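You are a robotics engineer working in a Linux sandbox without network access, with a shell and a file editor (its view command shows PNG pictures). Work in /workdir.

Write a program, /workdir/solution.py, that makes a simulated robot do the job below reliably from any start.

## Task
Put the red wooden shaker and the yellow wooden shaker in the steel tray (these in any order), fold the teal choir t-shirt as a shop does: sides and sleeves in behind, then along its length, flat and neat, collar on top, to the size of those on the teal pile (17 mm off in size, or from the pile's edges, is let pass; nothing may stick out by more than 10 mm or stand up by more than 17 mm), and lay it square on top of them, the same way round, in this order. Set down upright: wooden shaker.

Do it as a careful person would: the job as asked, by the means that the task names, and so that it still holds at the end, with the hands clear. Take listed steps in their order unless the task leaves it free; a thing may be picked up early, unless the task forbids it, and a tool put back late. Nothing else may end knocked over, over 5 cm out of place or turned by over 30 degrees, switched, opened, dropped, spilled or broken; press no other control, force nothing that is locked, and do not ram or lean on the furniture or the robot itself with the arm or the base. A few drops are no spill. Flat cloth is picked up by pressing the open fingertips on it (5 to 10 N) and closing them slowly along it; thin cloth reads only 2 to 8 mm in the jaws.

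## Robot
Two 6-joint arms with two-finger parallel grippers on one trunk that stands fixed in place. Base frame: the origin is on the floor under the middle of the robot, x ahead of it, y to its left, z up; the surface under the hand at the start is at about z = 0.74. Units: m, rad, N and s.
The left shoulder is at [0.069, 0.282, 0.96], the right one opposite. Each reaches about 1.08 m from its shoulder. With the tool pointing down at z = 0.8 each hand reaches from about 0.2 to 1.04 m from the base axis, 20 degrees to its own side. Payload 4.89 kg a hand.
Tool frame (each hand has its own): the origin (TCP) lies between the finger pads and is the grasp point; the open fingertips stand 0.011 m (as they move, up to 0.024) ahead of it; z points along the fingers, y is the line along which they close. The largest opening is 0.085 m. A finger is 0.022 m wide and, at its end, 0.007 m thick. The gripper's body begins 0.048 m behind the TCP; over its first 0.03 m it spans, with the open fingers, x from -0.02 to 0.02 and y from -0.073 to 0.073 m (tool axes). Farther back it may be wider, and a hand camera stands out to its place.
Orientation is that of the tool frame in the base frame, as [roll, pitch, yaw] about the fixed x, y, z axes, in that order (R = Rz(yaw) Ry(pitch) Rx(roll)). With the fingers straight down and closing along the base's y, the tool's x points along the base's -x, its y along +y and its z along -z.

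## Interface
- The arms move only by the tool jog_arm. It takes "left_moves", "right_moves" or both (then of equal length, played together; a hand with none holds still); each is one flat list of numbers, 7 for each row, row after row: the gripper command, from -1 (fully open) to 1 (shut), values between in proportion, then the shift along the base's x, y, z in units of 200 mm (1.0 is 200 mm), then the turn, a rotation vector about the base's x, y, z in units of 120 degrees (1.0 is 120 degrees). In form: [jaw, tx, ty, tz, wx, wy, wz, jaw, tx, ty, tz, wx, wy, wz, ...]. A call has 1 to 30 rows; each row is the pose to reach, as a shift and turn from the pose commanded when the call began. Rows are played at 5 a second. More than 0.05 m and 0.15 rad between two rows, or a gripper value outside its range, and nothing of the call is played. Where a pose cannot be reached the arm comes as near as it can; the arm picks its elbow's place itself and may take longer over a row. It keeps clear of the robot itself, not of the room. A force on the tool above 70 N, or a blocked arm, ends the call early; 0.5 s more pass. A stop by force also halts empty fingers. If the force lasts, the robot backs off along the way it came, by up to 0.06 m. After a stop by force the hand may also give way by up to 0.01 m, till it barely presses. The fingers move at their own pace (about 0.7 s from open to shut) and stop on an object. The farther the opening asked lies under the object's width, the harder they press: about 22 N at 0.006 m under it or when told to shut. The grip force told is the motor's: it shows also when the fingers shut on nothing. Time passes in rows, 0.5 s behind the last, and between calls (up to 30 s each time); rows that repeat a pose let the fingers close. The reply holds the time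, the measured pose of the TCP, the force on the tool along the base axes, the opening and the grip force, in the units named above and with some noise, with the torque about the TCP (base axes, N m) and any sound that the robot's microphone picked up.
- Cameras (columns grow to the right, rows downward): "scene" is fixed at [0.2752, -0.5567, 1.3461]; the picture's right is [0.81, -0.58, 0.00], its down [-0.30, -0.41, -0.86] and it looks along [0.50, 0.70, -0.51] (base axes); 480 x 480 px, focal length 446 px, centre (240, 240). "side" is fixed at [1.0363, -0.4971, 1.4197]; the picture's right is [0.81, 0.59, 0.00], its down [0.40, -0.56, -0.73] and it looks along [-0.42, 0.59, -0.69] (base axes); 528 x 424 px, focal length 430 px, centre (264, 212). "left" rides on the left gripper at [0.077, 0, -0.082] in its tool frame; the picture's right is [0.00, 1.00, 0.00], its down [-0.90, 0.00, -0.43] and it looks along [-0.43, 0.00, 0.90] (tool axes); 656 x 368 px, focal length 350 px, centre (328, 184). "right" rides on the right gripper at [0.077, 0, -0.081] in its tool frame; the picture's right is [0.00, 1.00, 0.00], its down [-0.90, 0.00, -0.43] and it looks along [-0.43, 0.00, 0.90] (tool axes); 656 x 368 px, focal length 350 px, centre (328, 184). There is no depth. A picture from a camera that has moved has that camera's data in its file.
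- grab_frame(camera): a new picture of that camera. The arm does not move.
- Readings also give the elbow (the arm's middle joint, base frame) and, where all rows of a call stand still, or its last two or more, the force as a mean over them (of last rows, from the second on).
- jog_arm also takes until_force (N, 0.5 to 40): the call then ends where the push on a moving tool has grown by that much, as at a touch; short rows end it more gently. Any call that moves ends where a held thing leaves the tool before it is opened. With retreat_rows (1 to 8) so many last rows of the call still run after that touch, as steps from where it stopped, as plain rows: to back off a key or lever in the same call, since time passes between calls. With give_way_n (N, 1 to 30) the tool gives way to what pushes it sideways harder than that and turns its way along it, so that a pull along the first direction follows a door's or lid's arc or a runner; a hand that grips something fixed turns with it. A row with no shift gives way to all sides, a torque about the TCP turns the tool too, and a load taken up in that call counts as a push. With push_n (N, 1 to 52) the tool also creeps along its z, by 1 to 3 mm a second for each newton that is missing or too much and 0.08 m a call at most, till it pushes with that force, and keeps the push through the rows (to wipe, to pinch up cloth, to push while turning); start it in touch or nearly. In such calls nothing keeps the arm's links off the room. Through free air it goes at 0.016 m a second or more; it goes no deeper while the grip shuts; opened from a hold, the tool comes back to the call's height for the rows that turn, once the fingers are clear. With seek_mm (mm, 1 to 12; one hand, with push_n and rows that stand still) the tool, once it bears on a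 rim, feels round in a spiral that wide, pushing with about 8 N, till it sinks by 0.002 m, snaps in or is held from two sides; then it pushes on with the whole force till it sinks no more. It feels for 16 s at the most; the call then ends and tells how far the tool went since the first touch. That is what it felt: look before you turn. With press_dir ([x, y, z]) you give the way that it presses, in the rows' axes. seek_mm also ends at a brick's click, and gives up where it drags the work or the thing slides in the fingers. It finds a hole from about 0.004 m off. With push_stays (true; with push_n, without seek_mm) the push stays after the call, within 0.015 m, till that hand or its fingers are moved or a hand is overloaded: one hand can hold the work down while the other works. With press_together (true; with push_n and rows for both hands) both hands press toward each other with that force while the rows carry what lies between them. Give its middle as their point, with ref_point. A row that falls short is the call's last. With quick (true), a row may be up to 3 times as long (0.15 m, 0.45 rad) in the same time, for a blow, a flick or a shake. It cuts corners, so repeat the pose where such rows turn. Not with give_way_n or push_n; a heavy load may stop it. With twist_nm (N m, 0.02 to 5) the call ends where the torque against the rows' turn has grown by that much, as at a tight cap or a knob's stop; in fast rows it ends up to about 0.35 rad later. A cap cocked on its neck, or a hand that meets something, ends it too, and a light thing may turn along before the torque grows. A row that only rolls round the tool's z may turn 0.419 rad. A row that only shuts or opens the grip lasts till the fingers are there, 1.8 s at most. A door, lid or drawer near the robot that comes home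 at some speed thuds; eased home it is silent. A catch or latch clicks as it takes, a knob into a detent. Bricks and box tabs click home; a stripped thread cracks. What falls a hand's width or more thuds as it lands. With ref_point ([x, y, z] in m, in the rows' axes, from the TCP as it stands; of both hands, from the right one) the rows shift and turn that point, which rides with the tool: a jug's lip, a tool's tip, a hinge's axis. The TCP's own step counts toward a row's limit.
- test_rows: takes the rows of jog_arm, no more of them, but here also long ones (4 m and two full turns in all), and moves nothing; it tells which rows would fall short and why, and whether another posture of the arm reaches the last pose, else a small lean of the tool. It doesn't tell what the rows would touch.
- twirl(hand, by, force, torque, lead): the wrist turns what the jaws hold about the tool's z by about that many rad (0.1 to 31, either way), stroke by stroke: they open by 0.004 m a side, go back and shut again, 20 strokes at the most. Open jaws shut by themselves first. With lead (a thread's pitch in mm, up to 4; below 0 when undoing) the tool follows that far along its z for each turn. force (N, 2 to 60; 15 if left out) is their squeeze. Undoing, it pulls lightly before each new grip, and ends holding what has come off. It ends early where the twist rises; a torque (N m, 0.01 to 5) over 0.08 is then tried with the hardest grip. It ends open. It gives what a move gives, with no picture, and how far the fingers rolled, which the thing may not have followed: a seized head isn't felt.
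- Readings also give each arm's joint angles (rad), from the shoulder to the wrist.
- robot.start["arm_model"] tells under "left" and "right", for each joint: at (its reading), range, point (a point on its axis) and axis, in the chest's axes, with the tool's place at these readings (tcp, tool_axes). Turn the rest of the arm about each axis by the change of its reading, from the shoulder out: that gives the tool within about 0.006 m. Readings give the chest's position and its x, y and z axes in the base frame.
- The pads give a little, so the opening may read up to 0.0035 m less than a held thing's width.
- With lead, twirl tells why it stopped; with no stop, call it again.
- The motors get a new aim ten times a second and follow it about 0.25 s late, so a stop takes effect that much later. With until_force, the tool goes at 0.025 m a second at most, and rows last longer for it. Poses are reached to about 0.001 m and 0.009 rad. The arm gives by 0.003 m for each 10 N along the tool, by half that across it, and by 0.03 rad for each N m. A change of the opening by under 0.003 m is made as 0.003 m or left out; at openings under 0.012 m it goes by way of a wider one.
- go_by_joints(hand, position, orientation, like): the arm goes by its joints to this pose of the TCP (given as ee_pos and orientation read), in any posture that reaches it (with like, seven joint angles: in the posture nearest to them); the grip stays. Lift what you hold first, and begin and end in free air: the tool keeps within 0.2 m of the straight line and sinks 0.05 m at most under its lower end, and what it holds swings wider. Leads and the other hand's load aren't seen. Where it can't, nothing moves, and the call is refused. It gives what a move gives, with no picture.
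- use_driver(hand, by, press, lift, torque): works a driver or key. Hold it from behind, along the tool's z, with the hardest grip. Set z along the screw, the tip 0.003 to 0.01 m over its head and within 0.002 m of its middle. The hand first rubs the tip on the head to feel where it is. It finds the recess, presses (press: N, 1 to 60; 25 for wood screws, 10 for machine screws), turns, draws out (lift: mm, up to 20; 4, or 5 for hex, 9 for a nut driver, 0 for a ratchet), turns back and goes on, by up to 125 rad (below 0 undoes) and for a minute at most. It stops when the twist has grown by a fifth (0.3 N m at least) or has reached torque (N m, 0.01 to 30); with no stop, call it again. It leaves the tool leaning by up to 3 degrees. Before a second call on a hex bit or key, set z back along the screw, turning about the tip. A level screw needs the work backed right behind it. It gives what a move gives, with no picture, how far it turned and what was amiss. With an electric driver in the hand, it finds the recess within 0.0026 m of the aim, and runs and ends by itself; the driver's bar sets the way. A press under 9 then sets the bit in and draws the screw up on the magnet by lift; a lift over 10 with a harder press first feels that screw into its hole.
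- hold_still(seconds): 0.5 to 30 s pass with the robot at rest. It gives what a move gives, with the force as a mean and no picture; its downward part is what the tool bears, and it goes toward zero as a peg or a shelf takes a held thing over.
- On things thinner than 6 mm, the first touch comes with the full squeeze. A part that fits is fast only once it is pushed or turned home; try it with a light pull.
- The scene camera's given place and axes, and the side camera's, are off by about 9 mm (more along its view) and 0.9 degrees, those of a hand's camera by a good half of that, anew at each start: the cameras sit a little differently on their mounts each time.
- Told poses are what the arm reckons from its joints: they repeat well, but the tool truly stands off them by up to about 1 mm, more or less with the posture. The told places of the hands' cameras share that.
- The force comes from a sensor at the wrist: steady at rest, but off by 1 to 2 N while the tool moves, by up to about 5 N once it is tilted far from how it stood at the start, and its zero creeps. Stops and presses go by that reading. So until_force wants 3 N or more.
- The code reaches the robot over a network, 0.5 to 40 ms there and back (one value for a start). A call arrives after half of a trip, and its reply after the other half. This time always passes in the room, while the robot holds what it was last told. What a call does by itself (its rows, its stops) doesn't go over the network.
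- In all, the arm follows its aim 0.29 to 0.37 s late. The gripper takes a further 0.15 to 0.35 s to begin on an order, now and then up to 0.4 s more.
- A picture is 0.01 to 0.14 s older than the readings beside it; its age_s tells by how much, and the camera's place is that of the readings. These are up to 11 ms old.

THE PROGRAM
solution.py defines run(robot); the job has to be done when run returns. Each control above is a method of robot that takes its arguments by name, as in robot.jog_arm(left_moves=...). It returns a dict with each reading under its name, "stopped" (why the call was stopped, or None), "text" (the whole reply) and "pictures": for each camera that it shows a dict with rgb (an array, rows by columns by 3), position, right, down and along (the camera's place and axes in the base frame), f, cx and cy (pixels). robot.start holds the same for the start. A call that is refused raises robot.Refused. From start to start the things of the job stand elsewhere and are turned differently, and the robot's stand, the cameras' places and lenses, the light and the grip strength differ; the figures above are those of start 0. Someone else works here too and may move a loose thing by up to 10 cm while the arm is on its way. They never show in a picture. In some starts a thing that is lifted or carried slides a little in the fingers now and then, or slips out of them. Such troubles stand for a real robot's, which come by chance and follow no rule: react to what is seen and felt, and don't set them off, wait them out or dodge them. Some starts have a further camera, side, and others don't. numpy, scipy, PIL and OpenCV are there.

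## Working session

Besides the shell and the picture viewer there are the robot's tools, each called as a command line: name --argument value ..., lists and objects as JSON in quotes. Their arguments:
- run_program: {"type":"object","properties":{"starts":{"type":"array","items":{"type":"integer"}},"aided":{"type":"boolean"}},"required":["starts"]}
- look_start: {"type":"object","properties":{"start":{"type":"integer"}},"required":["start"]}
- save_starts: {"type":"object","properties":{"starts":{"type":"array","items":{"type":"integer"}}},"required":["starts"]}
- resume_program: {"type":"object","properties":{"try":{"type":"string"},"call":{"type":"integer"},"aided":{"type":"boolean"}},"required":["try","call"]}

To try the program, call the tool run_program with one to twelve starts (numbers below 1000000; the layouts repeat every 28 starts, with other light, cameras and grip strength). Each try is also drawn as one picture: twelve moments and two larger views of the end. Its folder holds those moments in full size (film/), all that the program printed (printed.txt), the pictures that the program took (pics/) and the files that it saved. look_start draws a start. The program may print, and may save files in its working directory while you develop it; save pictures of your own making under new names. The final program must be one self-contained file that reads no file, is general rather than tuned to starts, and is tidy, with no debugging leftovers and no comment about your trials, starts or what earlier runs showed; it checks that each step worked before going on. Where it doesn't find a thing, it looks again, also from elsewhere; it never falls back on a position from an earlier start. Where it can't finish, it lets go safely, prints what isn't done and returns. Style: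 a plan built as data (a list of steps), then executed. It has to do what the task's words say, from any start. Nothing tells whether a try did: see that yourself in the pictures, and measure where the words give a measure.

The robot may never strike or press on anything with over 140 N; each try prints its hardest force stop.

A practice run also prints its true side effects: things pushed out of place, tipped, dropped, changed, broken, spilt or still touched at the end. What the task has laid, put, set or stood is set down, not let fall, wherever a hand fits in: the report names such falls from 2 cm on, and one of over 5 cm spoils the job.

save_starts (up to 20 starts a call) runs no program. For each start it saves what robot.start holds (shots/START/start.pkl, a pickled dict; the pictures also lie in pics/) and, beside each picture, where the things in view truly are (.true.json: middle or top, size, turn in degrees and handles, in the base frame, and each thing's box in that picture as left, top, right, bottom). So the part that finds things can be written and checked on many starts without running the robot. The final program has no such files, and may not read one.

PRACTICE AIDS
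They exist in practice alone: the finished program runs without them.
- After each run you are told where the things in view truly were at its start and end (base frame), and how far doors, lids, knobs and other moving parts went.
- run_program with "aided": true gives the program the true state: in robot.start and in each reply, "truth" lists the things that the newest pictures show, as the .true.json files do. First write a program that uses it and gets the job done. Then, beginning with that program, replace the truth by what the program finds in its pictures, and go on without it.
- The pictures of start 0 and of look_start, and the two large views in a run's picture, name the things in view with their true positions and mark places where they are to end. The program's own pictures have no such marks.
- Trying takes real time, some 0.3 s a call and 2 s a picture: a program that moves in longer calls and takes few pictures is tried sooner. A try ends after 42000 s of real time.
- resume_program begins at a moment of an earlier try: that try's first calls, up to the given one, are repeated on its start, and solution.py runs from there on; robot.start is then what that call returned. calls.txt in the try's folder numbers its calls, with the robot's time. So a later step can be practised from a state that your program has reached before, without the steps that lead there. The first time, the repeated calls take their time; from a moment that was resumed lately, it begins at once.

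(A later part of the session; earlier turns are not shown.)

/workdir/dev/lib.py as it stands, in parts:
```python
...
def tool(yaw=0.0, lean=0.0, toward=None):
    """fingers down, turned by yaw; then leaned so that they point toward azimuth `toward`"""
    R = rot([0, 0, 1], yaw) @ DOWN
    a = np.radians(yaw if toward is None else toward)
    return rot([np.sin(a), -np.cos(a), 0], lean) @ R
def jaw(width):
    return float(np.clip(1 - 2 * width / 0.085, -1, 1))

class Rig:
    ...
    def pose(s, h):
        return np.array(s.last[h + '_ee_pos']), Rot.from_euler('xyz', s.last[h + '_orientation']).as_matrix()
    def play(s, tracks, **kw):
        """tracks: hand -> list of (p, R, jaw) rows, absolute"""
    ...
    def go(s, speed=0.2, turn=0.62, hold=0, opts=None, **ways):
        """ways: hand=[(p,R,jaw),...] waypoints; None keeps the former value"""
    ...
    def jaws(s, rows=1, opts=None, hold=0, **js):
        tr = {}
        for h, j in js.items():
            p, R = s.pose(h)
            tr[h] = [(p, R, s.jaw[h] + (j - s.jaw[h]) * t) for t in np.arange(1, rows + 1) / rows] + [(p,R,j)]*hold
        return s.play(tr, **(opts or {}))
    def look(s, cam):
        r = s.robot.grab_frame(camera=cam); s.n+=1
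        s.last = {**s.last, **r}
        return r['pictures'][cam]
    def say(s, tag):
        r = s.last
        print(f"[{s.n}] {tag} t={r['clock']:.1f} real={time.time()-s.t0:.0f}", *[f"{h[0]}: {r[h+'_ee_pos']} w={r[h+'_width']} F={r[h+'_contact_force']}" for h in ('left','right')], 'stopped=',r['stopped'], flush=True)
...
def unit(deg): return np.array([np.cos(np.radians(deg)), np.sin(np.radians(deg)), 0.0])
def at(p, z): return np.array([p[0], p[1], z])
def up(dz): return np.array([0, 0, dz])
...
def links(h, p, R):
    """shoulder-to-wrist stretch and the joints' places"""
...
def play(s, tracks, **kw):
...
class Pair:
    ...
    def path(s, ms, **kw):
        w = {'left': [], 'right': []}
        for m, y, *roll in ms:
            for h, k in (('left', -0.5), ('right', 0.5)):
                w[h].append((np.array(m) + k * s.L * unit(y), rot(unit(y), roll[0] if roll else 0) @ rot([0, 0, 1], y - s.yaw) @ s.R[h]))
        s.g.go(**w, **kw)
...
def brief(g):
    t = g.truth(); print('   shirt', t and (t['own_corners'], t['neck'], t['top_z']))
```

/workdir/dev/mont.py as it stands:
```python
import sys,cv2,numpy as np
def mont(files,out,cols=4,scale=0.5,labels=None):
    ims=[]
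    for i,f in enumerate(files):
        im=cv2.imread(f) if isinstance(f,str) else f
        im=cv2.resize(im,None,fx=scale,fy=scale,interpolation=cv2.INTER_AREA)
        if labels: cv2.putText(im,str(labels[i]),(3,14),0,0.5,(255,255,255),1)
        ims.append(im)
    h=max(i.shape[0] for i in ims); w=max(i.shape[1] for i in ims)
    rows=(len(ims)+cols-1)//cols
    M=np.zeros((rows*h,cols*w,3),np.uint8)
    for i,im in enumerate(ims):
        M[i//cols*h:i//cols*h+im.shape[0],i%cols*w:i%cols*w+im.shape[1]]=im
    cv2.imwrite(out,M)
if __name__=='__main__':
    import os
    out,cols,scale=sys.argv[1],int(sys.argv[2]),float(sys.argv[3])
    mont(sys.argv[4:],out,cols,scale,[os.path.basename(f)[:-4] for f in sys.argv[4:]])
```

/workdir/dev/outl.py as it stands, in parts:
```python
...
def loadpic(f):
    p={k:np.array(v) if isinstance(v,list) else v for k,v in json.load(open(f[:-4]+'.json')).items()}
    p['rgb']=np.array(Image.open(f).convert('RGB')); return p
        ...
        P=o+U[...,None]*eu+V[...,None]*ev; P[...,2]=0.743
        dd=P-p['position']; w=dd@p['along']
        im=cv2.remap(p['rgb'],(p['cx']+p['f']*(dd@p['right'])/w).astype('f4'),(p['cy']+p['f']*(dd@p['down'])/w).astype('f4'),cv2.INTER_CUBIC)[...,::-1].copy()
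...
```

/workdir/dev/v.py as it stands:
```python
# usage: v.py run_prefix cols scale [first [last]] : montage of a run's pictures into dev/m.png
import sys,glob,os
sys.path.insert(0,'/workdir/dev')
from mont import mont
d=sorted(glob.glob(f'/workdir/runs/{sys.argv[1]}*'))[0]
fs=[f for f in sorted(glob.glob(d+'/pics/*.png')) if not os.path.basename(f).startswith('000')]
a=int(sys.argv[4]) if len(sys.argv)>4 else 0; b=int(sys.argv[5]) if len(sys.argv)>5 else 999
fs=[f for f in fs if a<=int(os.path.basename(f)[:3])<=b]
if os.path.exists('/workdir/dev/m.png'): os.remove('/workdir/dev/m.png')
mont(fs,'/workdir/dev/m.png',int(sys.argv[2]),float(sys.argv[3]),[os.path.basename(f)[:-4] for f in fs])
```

View /workdir/dev/m.png

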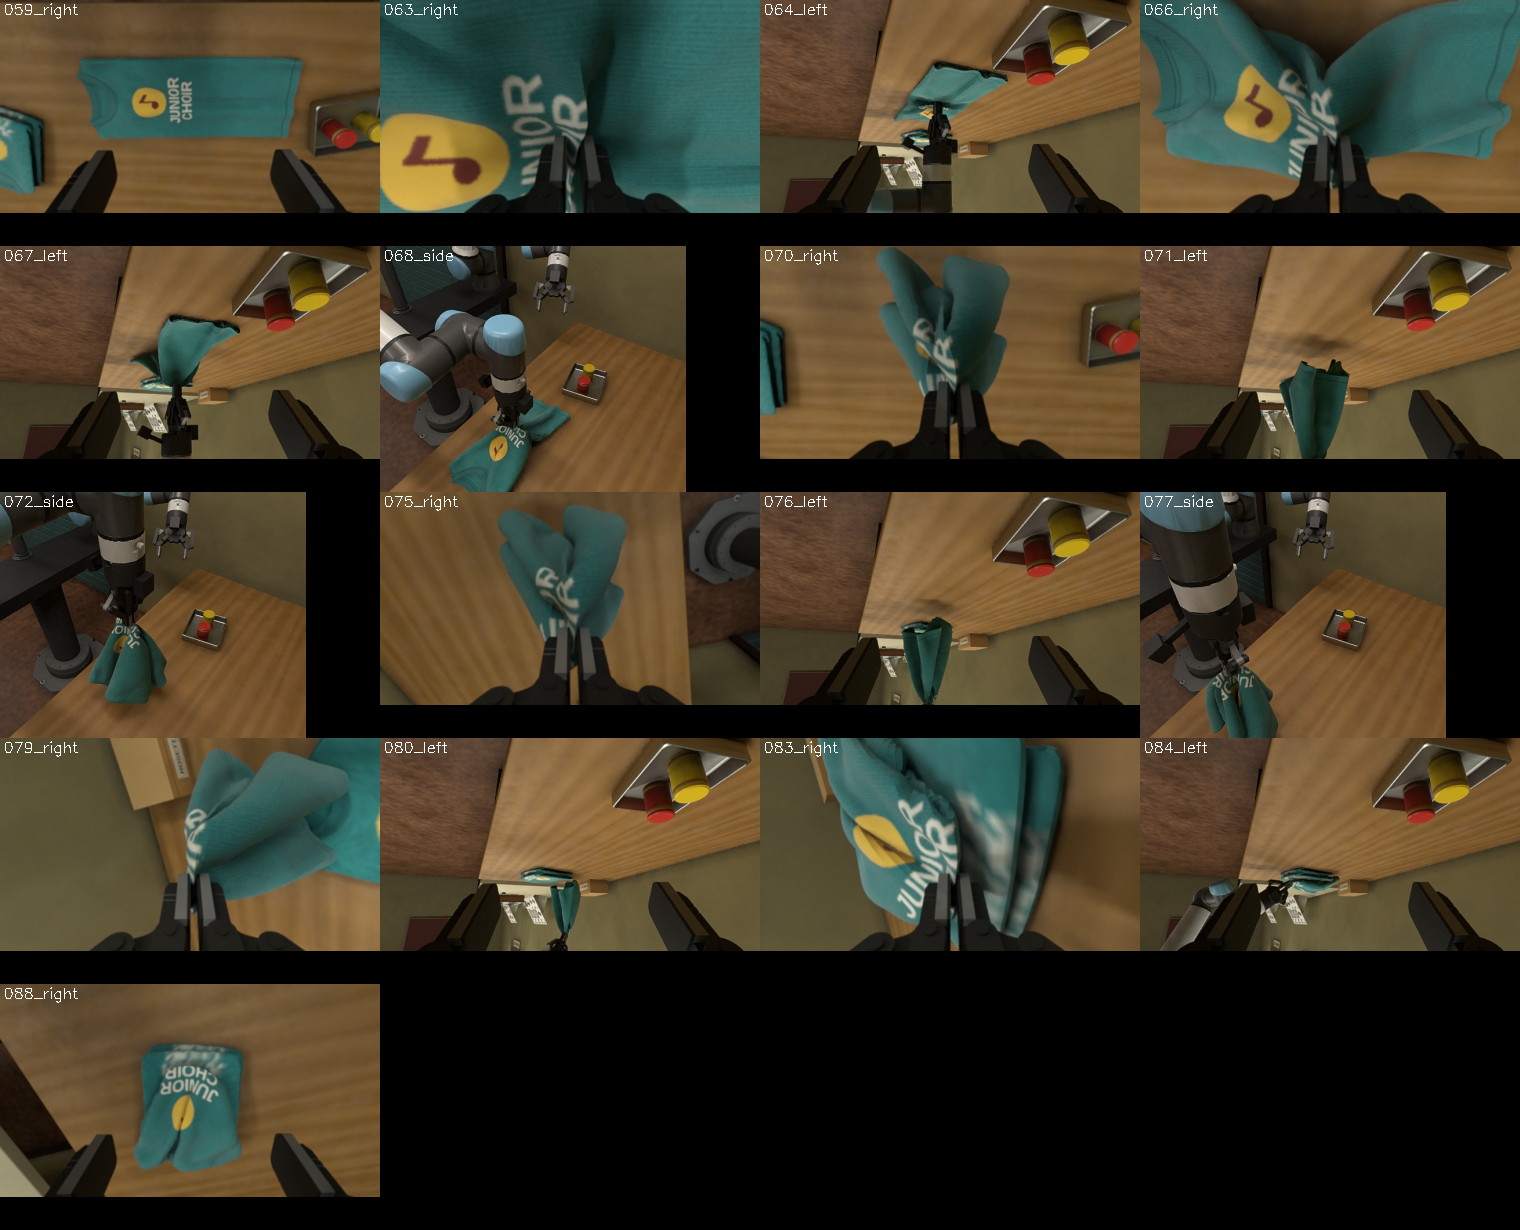

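```bash
cd /workdir
cat > dev/e5.py <<'E'
def run(robot):
    g = Rig(robot)
    M = np.array([0.773, -0.213, 0]); ex = unit(0)
    RL, RR = tool(0, 28), tool(0)
    A = M - 0.062 * ex - 0.024 * RL[:, 2] * [1, 1, 0] + 0.005 * ex; B = M + 0.062 * ex
    g.go(right=(at(B, 0.90), RR, jaw(0.04)), left=(at(A + [-0.03, 0.15, 0], 0.88), RL, jaw(0.04)))
    g.go(left=(at(A, 0.81),), right=(at(B, 0.81),))
    g.go(left=(at(A, 0.7675),), right=(at(B, 0.766),), speed=0.1); g.say('pressed')
    tr = {}
    for h in ('left', 'right'):
        p, R = g.pose(h)
        tr[h] = [(p + ex * 0.0006 * (i % 2 - 0.5), R, j) for i, j in enumerate([jaw(0.03), jaw(0.02), jaw(0.01), 1, 1, 1, 1])]
    g.play(tr, push_n=7, press_dir=[0, 0, -1]); g.say('pinched'); g.look('left'); g.look('right')
    P = Pair(g, 0.003); m = P.mid
    P.path([(m + [0, -0.0, 0.10], P.yaw), (m + [-0.02, -0.03, 0.245], P.yaw)], speed=0.15)
    g.say('up'); g.look('left'); g.look('side'); brief(g)
    P.path([(m + [-0.01, 0.02, 0.17], P.yaw), (m + [0, 0.12, 0.06], P.yaw), (m + [0, 0.20, 0.008], P.yaw)], speed=0.15)
    g.say('laid'); g.look('left'); brief(g)
    g.jaws(left=jaw(0.03), right=jaw(0.03))
    g.go(left=[(g.pose('left')[0] + [-0.01, 0.005, 0.07],), ([0.55, 0.2, 0.95], tool(-60, 30))], right=[(g.pose('right')[0] + [0, 0.005, 0.07],), ([0.72, -0.13, 1.0], tool(0))])
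    g.say('fold3'); g.look('right'); g.look('side'); brief(g)
E
cat dev/lib.py dev/e5.py > solution.py; python3 - <<'E'
exec(open('/workdir/dev/lib.py').read())
for p in ([0.705,-0.213,0.767],[0.685,-0.243,1.012]): print(links('left',np.array(p),tool(0,28))[0])
E
```

```text
0.7229945549405815
0.7683633909953796
```

resume_program --try "007_start0" --call 42 --aided true

```text
start 0: the program ran to its end; ended at 96 s after 15 calls; force stops 0; side effects: none; picture: runs/009_start0/film.png
truly, at the start (base frame, m): wooden shaker middle [0.663, 0.058, 0.77], turned -112.0 degrees; choir tray top [0.825, 0.125, 0.744], turned -78.0 degrees; wooden shaker middle [0.667, 0.221, 0.77], turned -91.0 degrees; teal choir t-shirt middle [0.882, -0.23, 0.742], its own corners (two of the hem, then the upper outer ends) [[0.65, -0.064, 0.742], [0.651, -0.397, 0.742], [0.997, -0.482, 0.743], [0.996, 0.022, 0.743]], the middle of its top edge [1.085, -0.23, 0.742], 100% lying open; steel tray middle [0.825, 0.125, 0.755], turned -78.0 degrees
truly, at the end (base frame, m): wooden shaker middle [0.833, 0.092, 0.774], turned -108.0 degrees; choir tray top [0.825, 0.125, 0.744], turned -78.0 degrees; wooden shaker middle [0.818, 0.157, 0.774], turned -91.0 degrees; teal choir t-shirt middle [0.773, -0.097, 0.754], its own corners (two of the hem, then the upper outer ends) [[0.837, -0.19, 0.745], [0.7, -0.194, 0.745], [0.786, -0.162, 0.749], [0.75, -0.151, 0.745]], the middle of its top edge [0.773, -0.205, 0.742], 29% lying open; steel tray middle [0.825, 0.125, 0.755], turned -78.0 degrees
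[3] pressed t=78.9 real=15 l: [0.7043, -0.2132, 0.7687] w=0.0401 F=[0.9, -0.4, 3.6] r: [0.8353, -0.2129, 0.7668] w=0.0403 F=[-0.4, -0.3, 3.7] stopped= None
[4] pinched t=86.5 real=179 l: [0.7049, -0.2132, 0.77] w=0.0067 F=[1.6, -1.6, 7.0] r: [0.8364, -0.2125, 0.7687] w=0.0072 F=[0.5, 1.9, 7.5] stopped= None
[7] up t=89.0 real=233 l: [0.6832, -0.2433, 1.01] w=0.0067 F=[0.6, -0.8, 0.3] r: [0.8166, -0.2434, 1.0101] w=0.0067 F=[0.5, 0.2, -0.6] stopped= None
   shirt ([[0.821, -0.229, 0.782], [0.692, -0.233, 0.777], [0.779, -0.247, 0.837], [0.726, -0.233, 0.837]], [0.759, -0.254, 0.789], 1.0)
[10] laid t=92.1 real=289 l: [0.7028, -0.0131, 0.7779] w=0.0067 F=[0.3, -1.4, 0.7] r: [0.8381, -0.0117, 0.7782] w=0.0072 F=[-0.2, -0.3, 1.5] stopped= None
   shirt ([[0.837, -0.189, 0.745], [0.7, -0.193, 0.745], [0.786, -0.161, 0.75], [0.75, -0.15, 0.746]], [0.773, -0.204, 0.742], 0.779)
[13] fold3 t=96.4 real=328 l: [0.5503, 0.1999, 0.9503] w=0.0295 F=[0.7, -0.7, 1.5] r: [0.7198, -0.1302, 1.0001] w=0.03 F=[0.5, 0.4, -0.3] stopped= None
   shirt ([[0.837, -0.19, 0.745], [0.7, -0.194, 0.745], [0.786, -0.162, 0.749], [0.75, -0.151, 0.745]], [0.773, -0.205, 0.742], 0.777)
```

```bash
cd /workdir; cat runs/009_start0/calls.txt | tail -15 | tr '\n' ';'; python3 dev/v.py 009 3 0.78
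```

```text
43 76.0 s jog_arm;44 77.6 s jog_arm;45 78.9 s jog_arm;46 86.5 s jog_arm;47 86.5 s grab_frame;48 86.5 s grab_frame;49 89.0 s jog_arm;50 89.0 s grab_frame;51 89.0 s grab_frame;52 92.1 s jog_arm;53 92.1 s grab_frame;54 93.6 s jog_arm;55 96.4 s jog_arm;56 96.4 s grab_frame;57 96.4 s grab_frame;
```

View /workdir/dev/m.png

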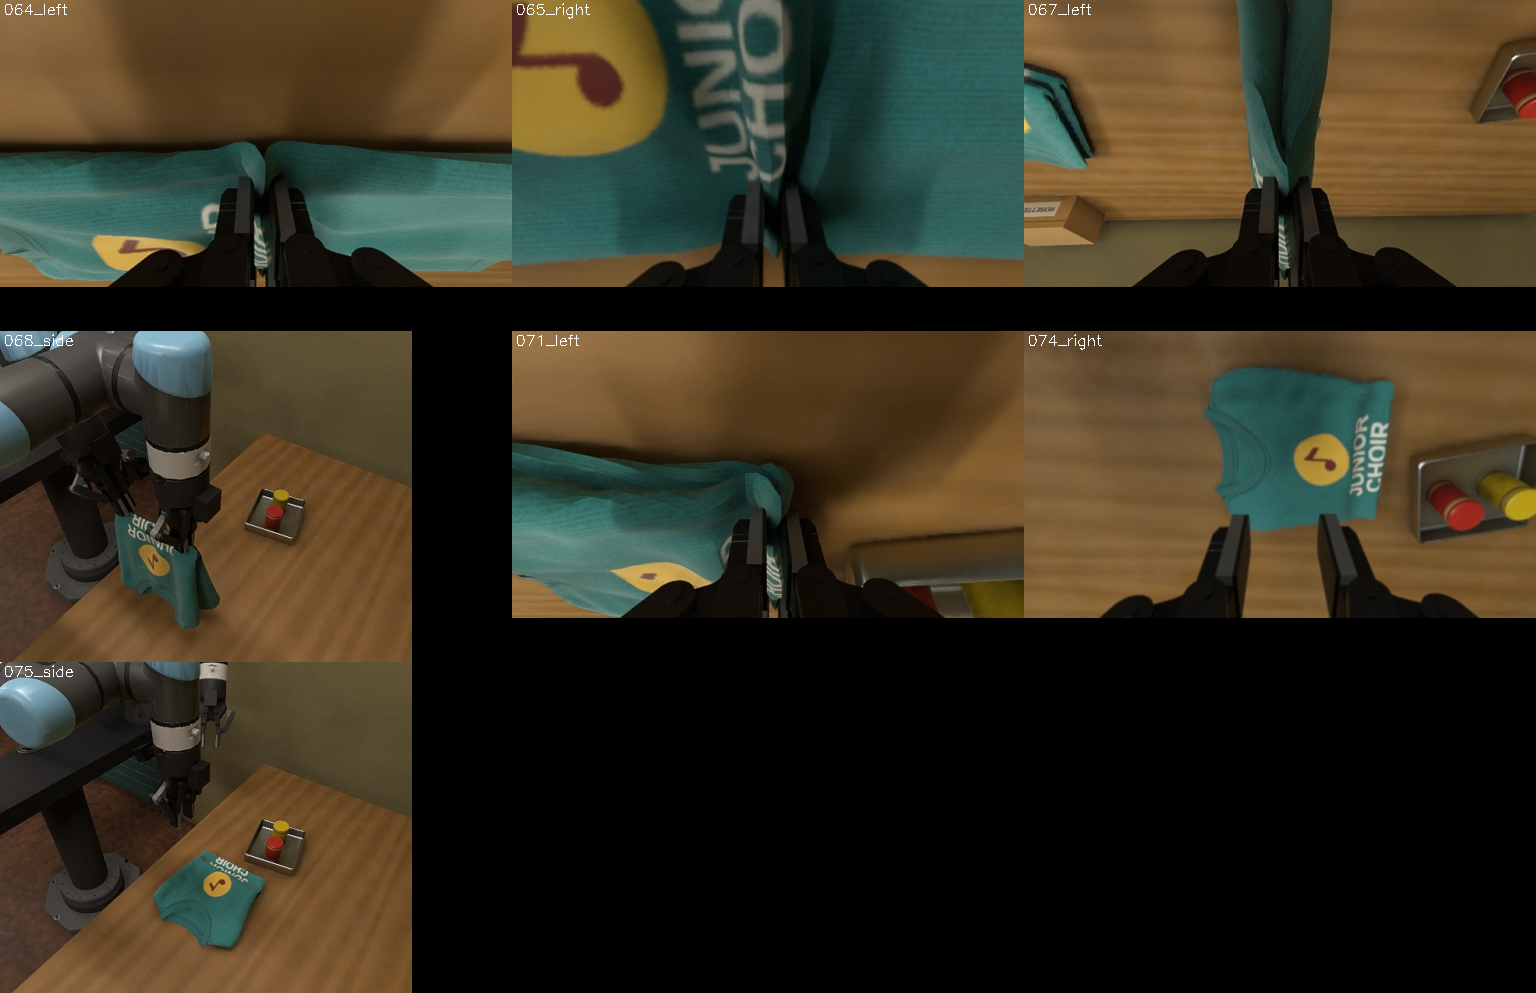

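```bash
cd /workdir
cat > dev/o.py <<'E'
# usage: o.py run:pic:z:cx:cy:half ...  rectified top views with 2cm dots
import sys,glob; sys.path.insert(0,'/workdir/dev')
import numpy as np,cv2
from outl import loadpic
ims=[]
N=700 if len(sys.argv)<=3 else 500
for a in sys.argv[1:]:
    r,n,z,cx,cy,h=a.split(':'); z,cx,cy,h=map(float,(z,cx,cy,h))
    p=loadpic(glob.glob(f'/workdir/runs/{r}*/pics/{int(n):03d}_*.png')[0])
    res=2*h/N
    Y,X=np.meshgrid(cy+h-res*np.arange(N),cx+h-res*np.arange(N))
    d=np.stack([X,Y,np.full_like(X,z)],-1)-p['position']; w=d@p['along']
    im=cv2.remap(p['rgb'],(p['cx']+p['f']*(d@p['right'])/w).astype('f4'),(p['cy']+p['f']*(d@p['down'])/w).astype('f4'),cv2.INTER_CUBIC)[...,::-1].copy()
    im=cv2.convertScaleAbs(im,alpha=1.3)
    for x in np.arange(np.ceil((cx-h)/0.05)*0.05,cx+h,0.05):
        rr=int((cx+h-x)/res); cv2.putText(im,'%.2f'%x,(0,rr+4),0,0.4,(255,255,255))
        for y in np.arange(np.ceil((cy-h)/0.05)*0.05,cy+h,0.05):
            c=int((cy+h-y)/res); cv2.circle(im,(c,rr),1,(255,255,255),-1); cv2.putText(im,'%.2f'%y,(c-18,N-4),0,0.35,(255,255,255))
    ims.append(im)
while len(ims)>3 and len(ims)%3: ims.append(np.zeros_like(ims[0]))
cv2.imwrite('/workdir/dev/m.png',np.hstack(ims) if len(ims)<=3 else np.vstack([np.hstack(ims[i:i+3]) for i in range(0,len(ims),3)]))
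E
python3 dev/o.py 008:59:0.75:0.77:-0.21:0.25 009:74:0.755:0.77:-0.1:0.16
```

```text
(no output)
```

View /workdir/dev/m.png

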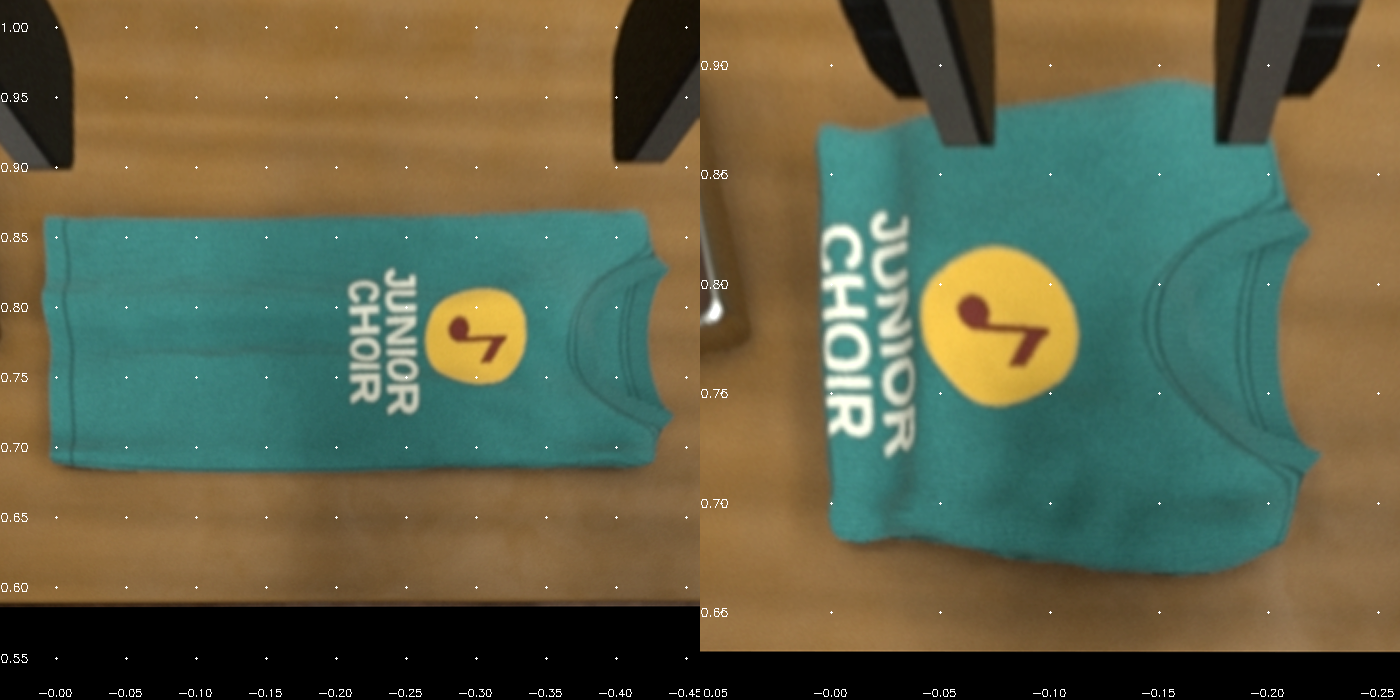

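```bash
cd /workdir
cat > dev/e6.py <<'E'
def run(robot):
    g = Rig(robot)
    g.jaw = dict(left=1.0, right=1.0)
    P = Pair(g, 0.003); m = P.mid
    m0 = m + [-0.03, 0, 0.23]; m1 = np.array([0.49, -0.16, 0.93])
    P.path([(m + [0, 0, 0.10], P.yaw), (m0, P.yaw)] + [(m0 + (m1 - m0) * t + up(0.05 * np.sin(np.pi * t)), P.yaw + (-90 - P.yaw) * t) for t in np.arange(1, 13) / 12], speed=0.22, turn=0.7)
    g.say('hang'); g.look('side'); brief(g)
    P.path([([0.53, -0.16, 0.80], -90), ([0.80, -0.16, 0.79], -90), ([0.87, -0.16, 0.776], -90)], speed=0.15)
    g.say('laid'); brief(g)
    g.jaws(left=jaw(0.03), right=jaw(0.03))
    g.go(left=[(g.pose('left')[0] + [0.01, 0.02, 0.07],), ([0.6, 0.2, 0.95], tool(-60, 35))], right=[(g.pose('right')[0] + [0.01, 0, 0.07],), ([0.70, -0.16, 1.0], tool(0), jaw(0.085))])
    g.say('fold3'); g.look('right'); g.look('left'); brief(g)
    c = np.array([0.775, -0.16, 0])
    g.go(right=[(at(c, 0.80), tool(90)), (at(c, 0.775),)])
    g.go(right=(at(c, 0.75),), speed=0.03, opts=dict(until_force=3)); g.say('touch')
    z = g.pose('right')[0][2]
    C = np.array([0.898, -0.654, 0.782]); y = -16; e = unit(y); n = unit(y + 90)
    c1 = np.array([0.84, -0.24, 0])
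    g.go(right=[(at(c + (c1 - c) * t, z), tool(90 - 100 * t)) for t in (0.5, 1.0)], speed=0.1, turn=0.5, opts=dict(push_n=3))
    g.say('turned'); g.look('left'); g.look('side'); brief(g)
    c2 = C + 0.23 * n
    g.go(right=[(at(c1 + (c2 - c1) * t, z), tool(-10 - 96 * t)) for t in (0.5, 1.0)], speed=0.1, turn=0.5, opts=dict(push_n=3))
    g.say('turned'); g.look('left'); brief(g)
    g.go(right=[(at(c2, 0.85),), (c2 - 0.1 * e + up(0.22), tool(y))])
    g.look('right'); brief(g)
E
cat dev/lib.py dev/e6.py > solution.py
```

```text
(no output)
```

resume_program --try "009_start0" --call 46 --aided true

```text
start 0: the program ran to its end; ended at 119 s after 16 calls; force stops 0; side effects: none; picture: runs/010_start0/film.png
truly, at the start (base frame, m): wooden shaker middle [0.663, 0.058, 0.77], turned -112.0 degrees; choir tray top [0.825, 0.125, 0.744], turned -78.0 degrees; wooden shaker middle [0.667, 0.221, 0.77], turned -91.0 degrees; teal choir t-shirt middle [0.882, -0.23, 0.742], its own corners (two of the hem, then the upper outer ends) [[0.65, -0.064, 0.742], [0.651, -0.397, 0.742], [0.997, -0.482, 0.743], [0.996, 0.022, 0.743]], the middle of its top edge [1.085, -0.23, 0.742], 100% lying open; steel tray middle [0.825, 0.125, 0.755], turned -78.0 degrees
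truly, at the end (base frame, m): wooden shaker middle [0.833, 0.092, 0.774], turned -108.0 degrees; choir tray top [0.825, 0.125, 0.744], turned -78.0 degrees; wooden shaker middle [0.818, 0.157, 0.774], turned -91.0 degrees; teal choir t-shirt middle [0.959, -0.431, 0.75], its own corners (two of the hem, then the upper outer ends) [[1.064, -0.405, 0.748], [1.052, -0.518, 0.748], [1.023, -0.427, 0.75], [1.007, -0.468, 0.745]], the middle of its top edge [1.063, -0.452, 0.745], 29% lying open; steel tray middle [0.825, 0.125, 0.755], turned -78.0 degrees; folded teal t-shirt middle [0.898, -0.654, 0.771], turned -106.0 degrees; folded teal t-shirt middle [0.897, -0.651, 0.75], turned -109.0 degrees
[1] hang t=91.8 real=73 l: [0.4896, -0.0925, 0.9264] w=0.0053 F=[0.1, -1.0, 1.0] r: [0.4891, -0.2275, 0.926] w=0.0055 F=[0.0, 0.4, -0.3] stopped= None
   shirt ([[0.497, -0.23, 0.695], [0.494, -0.085, 0.69], [0.48, -0.176, 0.743], [0.501, -0.143, 0.747]], [0.465, -0.168, 0.703], 0.917)
[3] laid t=96.1 real=146 l: [0.8708, -0.092, 0.7779] w=0.0053 F=[0.1, -1.5, 4.0] r: [0.8695, -0.2268, 0.7779] w=0.0055 F=[-1.6, 0.2, 2.9] stopped= None
   shirt ([[0.684, -0.211, 0.748], [0.672, -0.098, 0.748], [0.719, -0.18, 0.752], [0.726, -0.137, 0.746]], [0.675, -0.165, 0.746], 0.773)
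[5] fold3 t=101.0 real=187 l: [0.5992, 0.2, 0.9498] w=0.0305 F=[0.8, -0.4, 1.0] r: [0.7, -0.1601, 1.0004] w=0.0847 F=[0.0, -0.1, -0.3] stopped= None
   shirt ([[0.683, -0.211, 0.748], [0.672, -0.098, 0.748], [0.718, -0.18, 0.752], [0.725, -0.138, 0.746]], [0.675, -0.165, 0.746], 0.773)
[9] touch t=106.1 real=219 l: [0.5998, 0.1996, 0.9501] w=0.0305 F=[0.6, -0.3, 1.7] r: [0.7751, -0.1603, 0.7598] w=0.0852 F=[0.1, 0.0, 2.2] stopped= stopped in row 5 (right hand): the force on the tool changed by as much as was asked; the commanded pose now lies on the row's line, as far along as the tool got
[10] turned t=110.6 real=311 l: [0.5997, 0.1996, 0.9502] w=0.0305 F=[0.5, -0.2, 1.5] r: [0.8395, -0.2394, 0.7591] w=0.0852 F=[-0.6, 0.6, 2.7] stopped= None
   shirt ([[0.802, -0.141, 0.748], [0.914, -0.14, 0.748], [0.829, -0.18, 0.746], [0.871, -0.19, 0.743]], [0.849, -0.137, 0.746], 0.776)
[13] turned t=115.0 real=381 l: [0.5998, 0.1995, 0.9502] w=0.0305 F=[0.6, 0.0, 1.5] r: [0.962, -0.4333, 0.7588] w=0.0857 F=[-0.2, 1.2, 3.3] stopped= None
   shirt ([[1.063, -0.406, 0.747], [1.052, -0.518, 0.748], [1.022, -0.428, 0.746], [1.007, -0.468, 0.743]], [1.063, -0.452, 0.745], 0.774)
   shirt ([[1.064, -0.405, 0.748], [1.052, -0.518, 0.748], [1.023, -0.427, 0.75], [1.007, -0.468, 0.745]], [1.063, -0.452, 0.745], 0.773)
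```

```bash
cd /workdir; ls; ls runs; cat dev/lib.py
```

```text
dev
pics
runs
shots
solution.py
start0
002_start1
004_start0
005_start0
006_start0
007_start0
008_start0
009_start0
010_start0
import time, json, pickle
import numpy as np, cv2
from scipy.spatial.transform import Rotation as Rot

DOWN = np.diag([-1.0, 1.0, -1.0])
TABLE = 0.74
def rot(axis, deg):
    a = np.asarray(axis, float)
    return Rot.from_rotvec(a / np.linalg.norm(a) * np.radians(deg)).as_matrix()
def tool(yaw=0.0, lean=0.0, toward=None):
    """fingers down, turned by yaw; then leaned so that they point toward azimuth `toward`"""
    R = rot([0, 0, 1], yaw) @ DOWN
    a = np.radians(yaw if toward is None else toward)
    return rot([np.sin(a), -np.cos(a), 0], lean) @ R
def jaw(width):
    return float(np.clip(1 - 2 * width / 0.085, -1, 1))

class Rig:
    def __init__(s, robot):
        s.robot = robot; s.last = robot.start
        s.jaw = {h: (1.0 if s.last[h + '_width'] < 0.012 and s.last[h+'_grasp_force']>3 else jaw(s.last[h + '_width'])) for h in ('left', 'right')}
        s.t0 = time.time(); s.n=0
    def pose(s, h):
        return np.array(s.last[h + '_ee_pos']), Rot.from_euler('xyz', s.last[h + '_orientation']).as_matrix()
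    def play(s, tracks, **kw):
        """tracks: hand -> list of (p, R, jaw) rows, absolute"""
        n = max(len(t) for t in tracks.values())
        k = -(-n // 30); size = -(-n // k)
        for i in range(0, n, size):
            args = {}
            for h, t in tracks.items():
                t = t + [t[-1]] * (n - len(t))
                p0, R0 = s.pose(h); rows = []
                for p, R, j in t[i:i + size]:
                    rows += [j, *((p - p0) / 0.2), *(Rot.from_matrix(R @ R0.T).as_rotvec() / np.radians(120))]
                    s.jaw[h] = j
                args[h + '_moves'] = [float(v) for v in rows]
            s.last = s.robot.jog_arm(**args, **kw); s.n+=1
            if s.last['stopped']:
                if 'until_force' not in kw: print('STOP', s.last['stopped'])
                break
        return s.last
    def go(s, speed=0.2, turn=0.62, hold=0, opts=None, **ways):
        """ways: hand=[(p,R,jaw),...] waypoints; None keeps the former value"""
        ways = {h: (w if isinstance(w, list) else [w]) for h, w in ways.items()}
        cur = {h: (*s.pose(h), s.jaw[h]) for h in ways}
        tracks = {h: [] for h in ways}
        for i in range(max(len(w) for w in ways.values())):
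            nxt = {}; n = 1
            for h, w in ways.items():
                g = list(w[min(i, len(w) - 1)]) + [None, None]
                nxt[h] = tuple(c if v is None else v for c, v in zip(cur[h], g))
                nxt[h] = (np.asarray(nxt[h][0], float), *nxt[h][1:])
                d = np.linalg.norm(nxt[h][0] - cur[h][0]); a = Rot.from_matrix(nxt[h][1] @ cur[h][1].T).magnitude()
                n = max(n, int(np.ceil(max(d / speed, a / turn) * 5 - 1e-6)))
            for h in ways:
                (p0, R0, j0), (p1, R1, j1) = cur[h], nxt[h]
                w = Rot.from_matrix(R1 @ R0.T).as_rotvec()
                tracks[h] += [(p0 + (p1 - p0) * t, Rot.from_rotvec(w * t).as_matrix() @ R0, j0 + (j1 - j0) * t) for t in np.arange(1, n + 1) / n]
            cur = nxt
        for h in ways: tracks[h] += [tracks[h][-1]] * hold
        return s.play(tracks, **(opts or {}))
    def jaws(s, rows=1, opts=None, hold=0, **js):
        tr = {}
        for h, j in js.items():
            p, R = s.pose(h)
            tr[h] = [(p, R, s.jaw[h] + (j - s.jaw[h]) * t) for t in np.arange(1, rows + 1) / rows] + [(p,R,j)]*hold
        return s.play(tr, **(opts or {}))
    def look(s, cam):
        r = s.robot.grab_frame(camera=cam); s.n+=1
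        s.last = {**s.last, **r}
        return r['pictures'][cam]
    def say(s, tag):
        r = s.last
        print(f"[{s.n}] {tag} t={r['clock']:.1f} real={time.time()-s.t0:.0f}", *[f"{h[0]}: {r[h+'_ee_pos']} w={r[h+'_width']} F={r[h+'_contact_force']}" for h in ('left','right')], 'stopped=',r['stopped'], flush=True)
    def truth(s, name='teal choir t-shirt'):
        for t in s.last.get('truth', []) or []:
            if t['name'] == name: return t

def unit(deg): return np.array([np.cos(np.radians(deg)), np.sin(np.radians(deg)), 0.0])
def at(p, z): return np.array([p[0], p[1], z])
def up(dz): return np.array([0, 0, dz])
def frame(t):
    c = np.array(t['own_corners']); o = (c[0] + c[1]) / 2
    eu = np.array(t['neck']) - o; eu[2] = 0; eu /= np.linalg.norm(eu)
    return o, eu, np.cross([0, 0, 1], eu)
def pinch(g, width=0.036, z=0.767, force=7, rows=5, **pts):
    """pts: hand=(p,R)"""
    g.go(**{h: [(at(p, z + 0.04), R, jaw(width)), (at(p, z),)] for h, (p, R) in pts.items()})
    g.jaws(rows=1, opts=dict(push_n=force), **{h: jaw(width) for h in pts})
    g.say('pressed')
    g.jaws(rows=rows, hold=2, opts=dict(push_n=force), **{h: 1.0 for h in pts})
    g.say('pinched')

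def links(h, p, R):
    """shoulder-to-wrist stretch and the joints' places"""
    sg = 1.0 if h == 'right' else -1.0
    base = np.array([0.06, -0.42 * sg, 0.96]); W = p - 0.242 * R[:, 2]; d = W - base
    az = np.arctan2(d[1], d[0]) - sg * np.arcsin(min(1, 0.134 / np.hypot(d[0], d[1])))
    e = np.array([np.cos(az), np.sin(az), 0]); n = np.array([-e[1], e[0], 0])
    a5 = np.cross(R[:, 2], n); a5 /= np.linalg.norm(a5)
    P5 = W - 0.1 * a5; P4 = P5 - sg * 0.134 * n
    s = np.linalg.norm(P4 - base); sc = min(s, 0.816)
    k = (P4 - base) / s; m = np.cross(k, n); a = (sc**2 + 0.425**2 - 0.392**2) / (2 * sc)
    E = base + a * k + np.sqrt(0.425**2 - a * a) * m
    return s, dict(base=base, E=E, P4=P4, P5=P5, W=W, n=sg * n)
_play = Rig.play
def play(s, tracks, **kw):
    for h, t in tracks.items():
        m = max(links(h, p, R)[0] for p, R, j in t)
        if m > 0.812: print('REACH', h, round(m, 3))
    r = _play(s, tracks, **kw)
    if not r['stopped'] and 'push_n' not in kw:
        for h, t in tracks.items():
            if np.linalg.norm(s.pose(h)[0] - t[-1][0]) > 0.012:
                print('SHORT', h, [l for l in r['text'].split('\n') if not l.startswith(('left_', 'right_', 'chest'))])
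                raise SystemExit
    return r
Rig.play = play
def pinch(g, width=0.036, z=0.7645, force=7, rows=4, above=0.035, **pts):
    g.go(**{h: [(at(p, z + above), R, jaw(width)), (at(p, z),)] for h, (p, R) in pts.items()})
    g.say('pressed')
    tr = {}
    for h in pts:
        p, R = g.pose(h); j0 = jaw(width)
        js = list(j0 + (1 - j0) * np.arange(1, rows + 1) / rows) + [1.0, 1.0, 1.0]
        tr[h] = [(p + R[:, 0] * 0.0004 * (i % 2 - 0.5), R, j) for i, j in enumerate(js)]
    g.play(tr, push_n=force)
    g.say('pinched')
class Pair:
    def __init__(s, g, pull=0.004):
        s.g = g; A, B = g.pose('left')[0], g.pose('right')[0]
        s.L = np.linalg.norm((A - B)[:2]) + pull; s.mid = (A + B) / 2
        s.yaw = np.degrees(np.arctan2(*(B - A)[1::-1])); s.R = {h: g.pose(h)[1] for h in ('left', 'right')}
    def path(s, ms, **kw):
        w = {'left': [], 'right': []}
        for m, y, *roll in ms:
            for h, k in (('left', -0.5), ('right', 0.5)):
                w[h].append((np.array(m) + k * s.L * unit(y), rot(unit(y), roll[0] if roll else 0) @ rot([0, 0, 1], y - s.yaw) @ s.R[h]))
        s.g.go(**w, **kw)
def azim(v): return np.degrees(np.arctan2(v[1], v[0]))
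def brief(g):
    t = g.truth(); print('   shirt', t and (t['own_corners'], t['neck'], t['top_z']))
```

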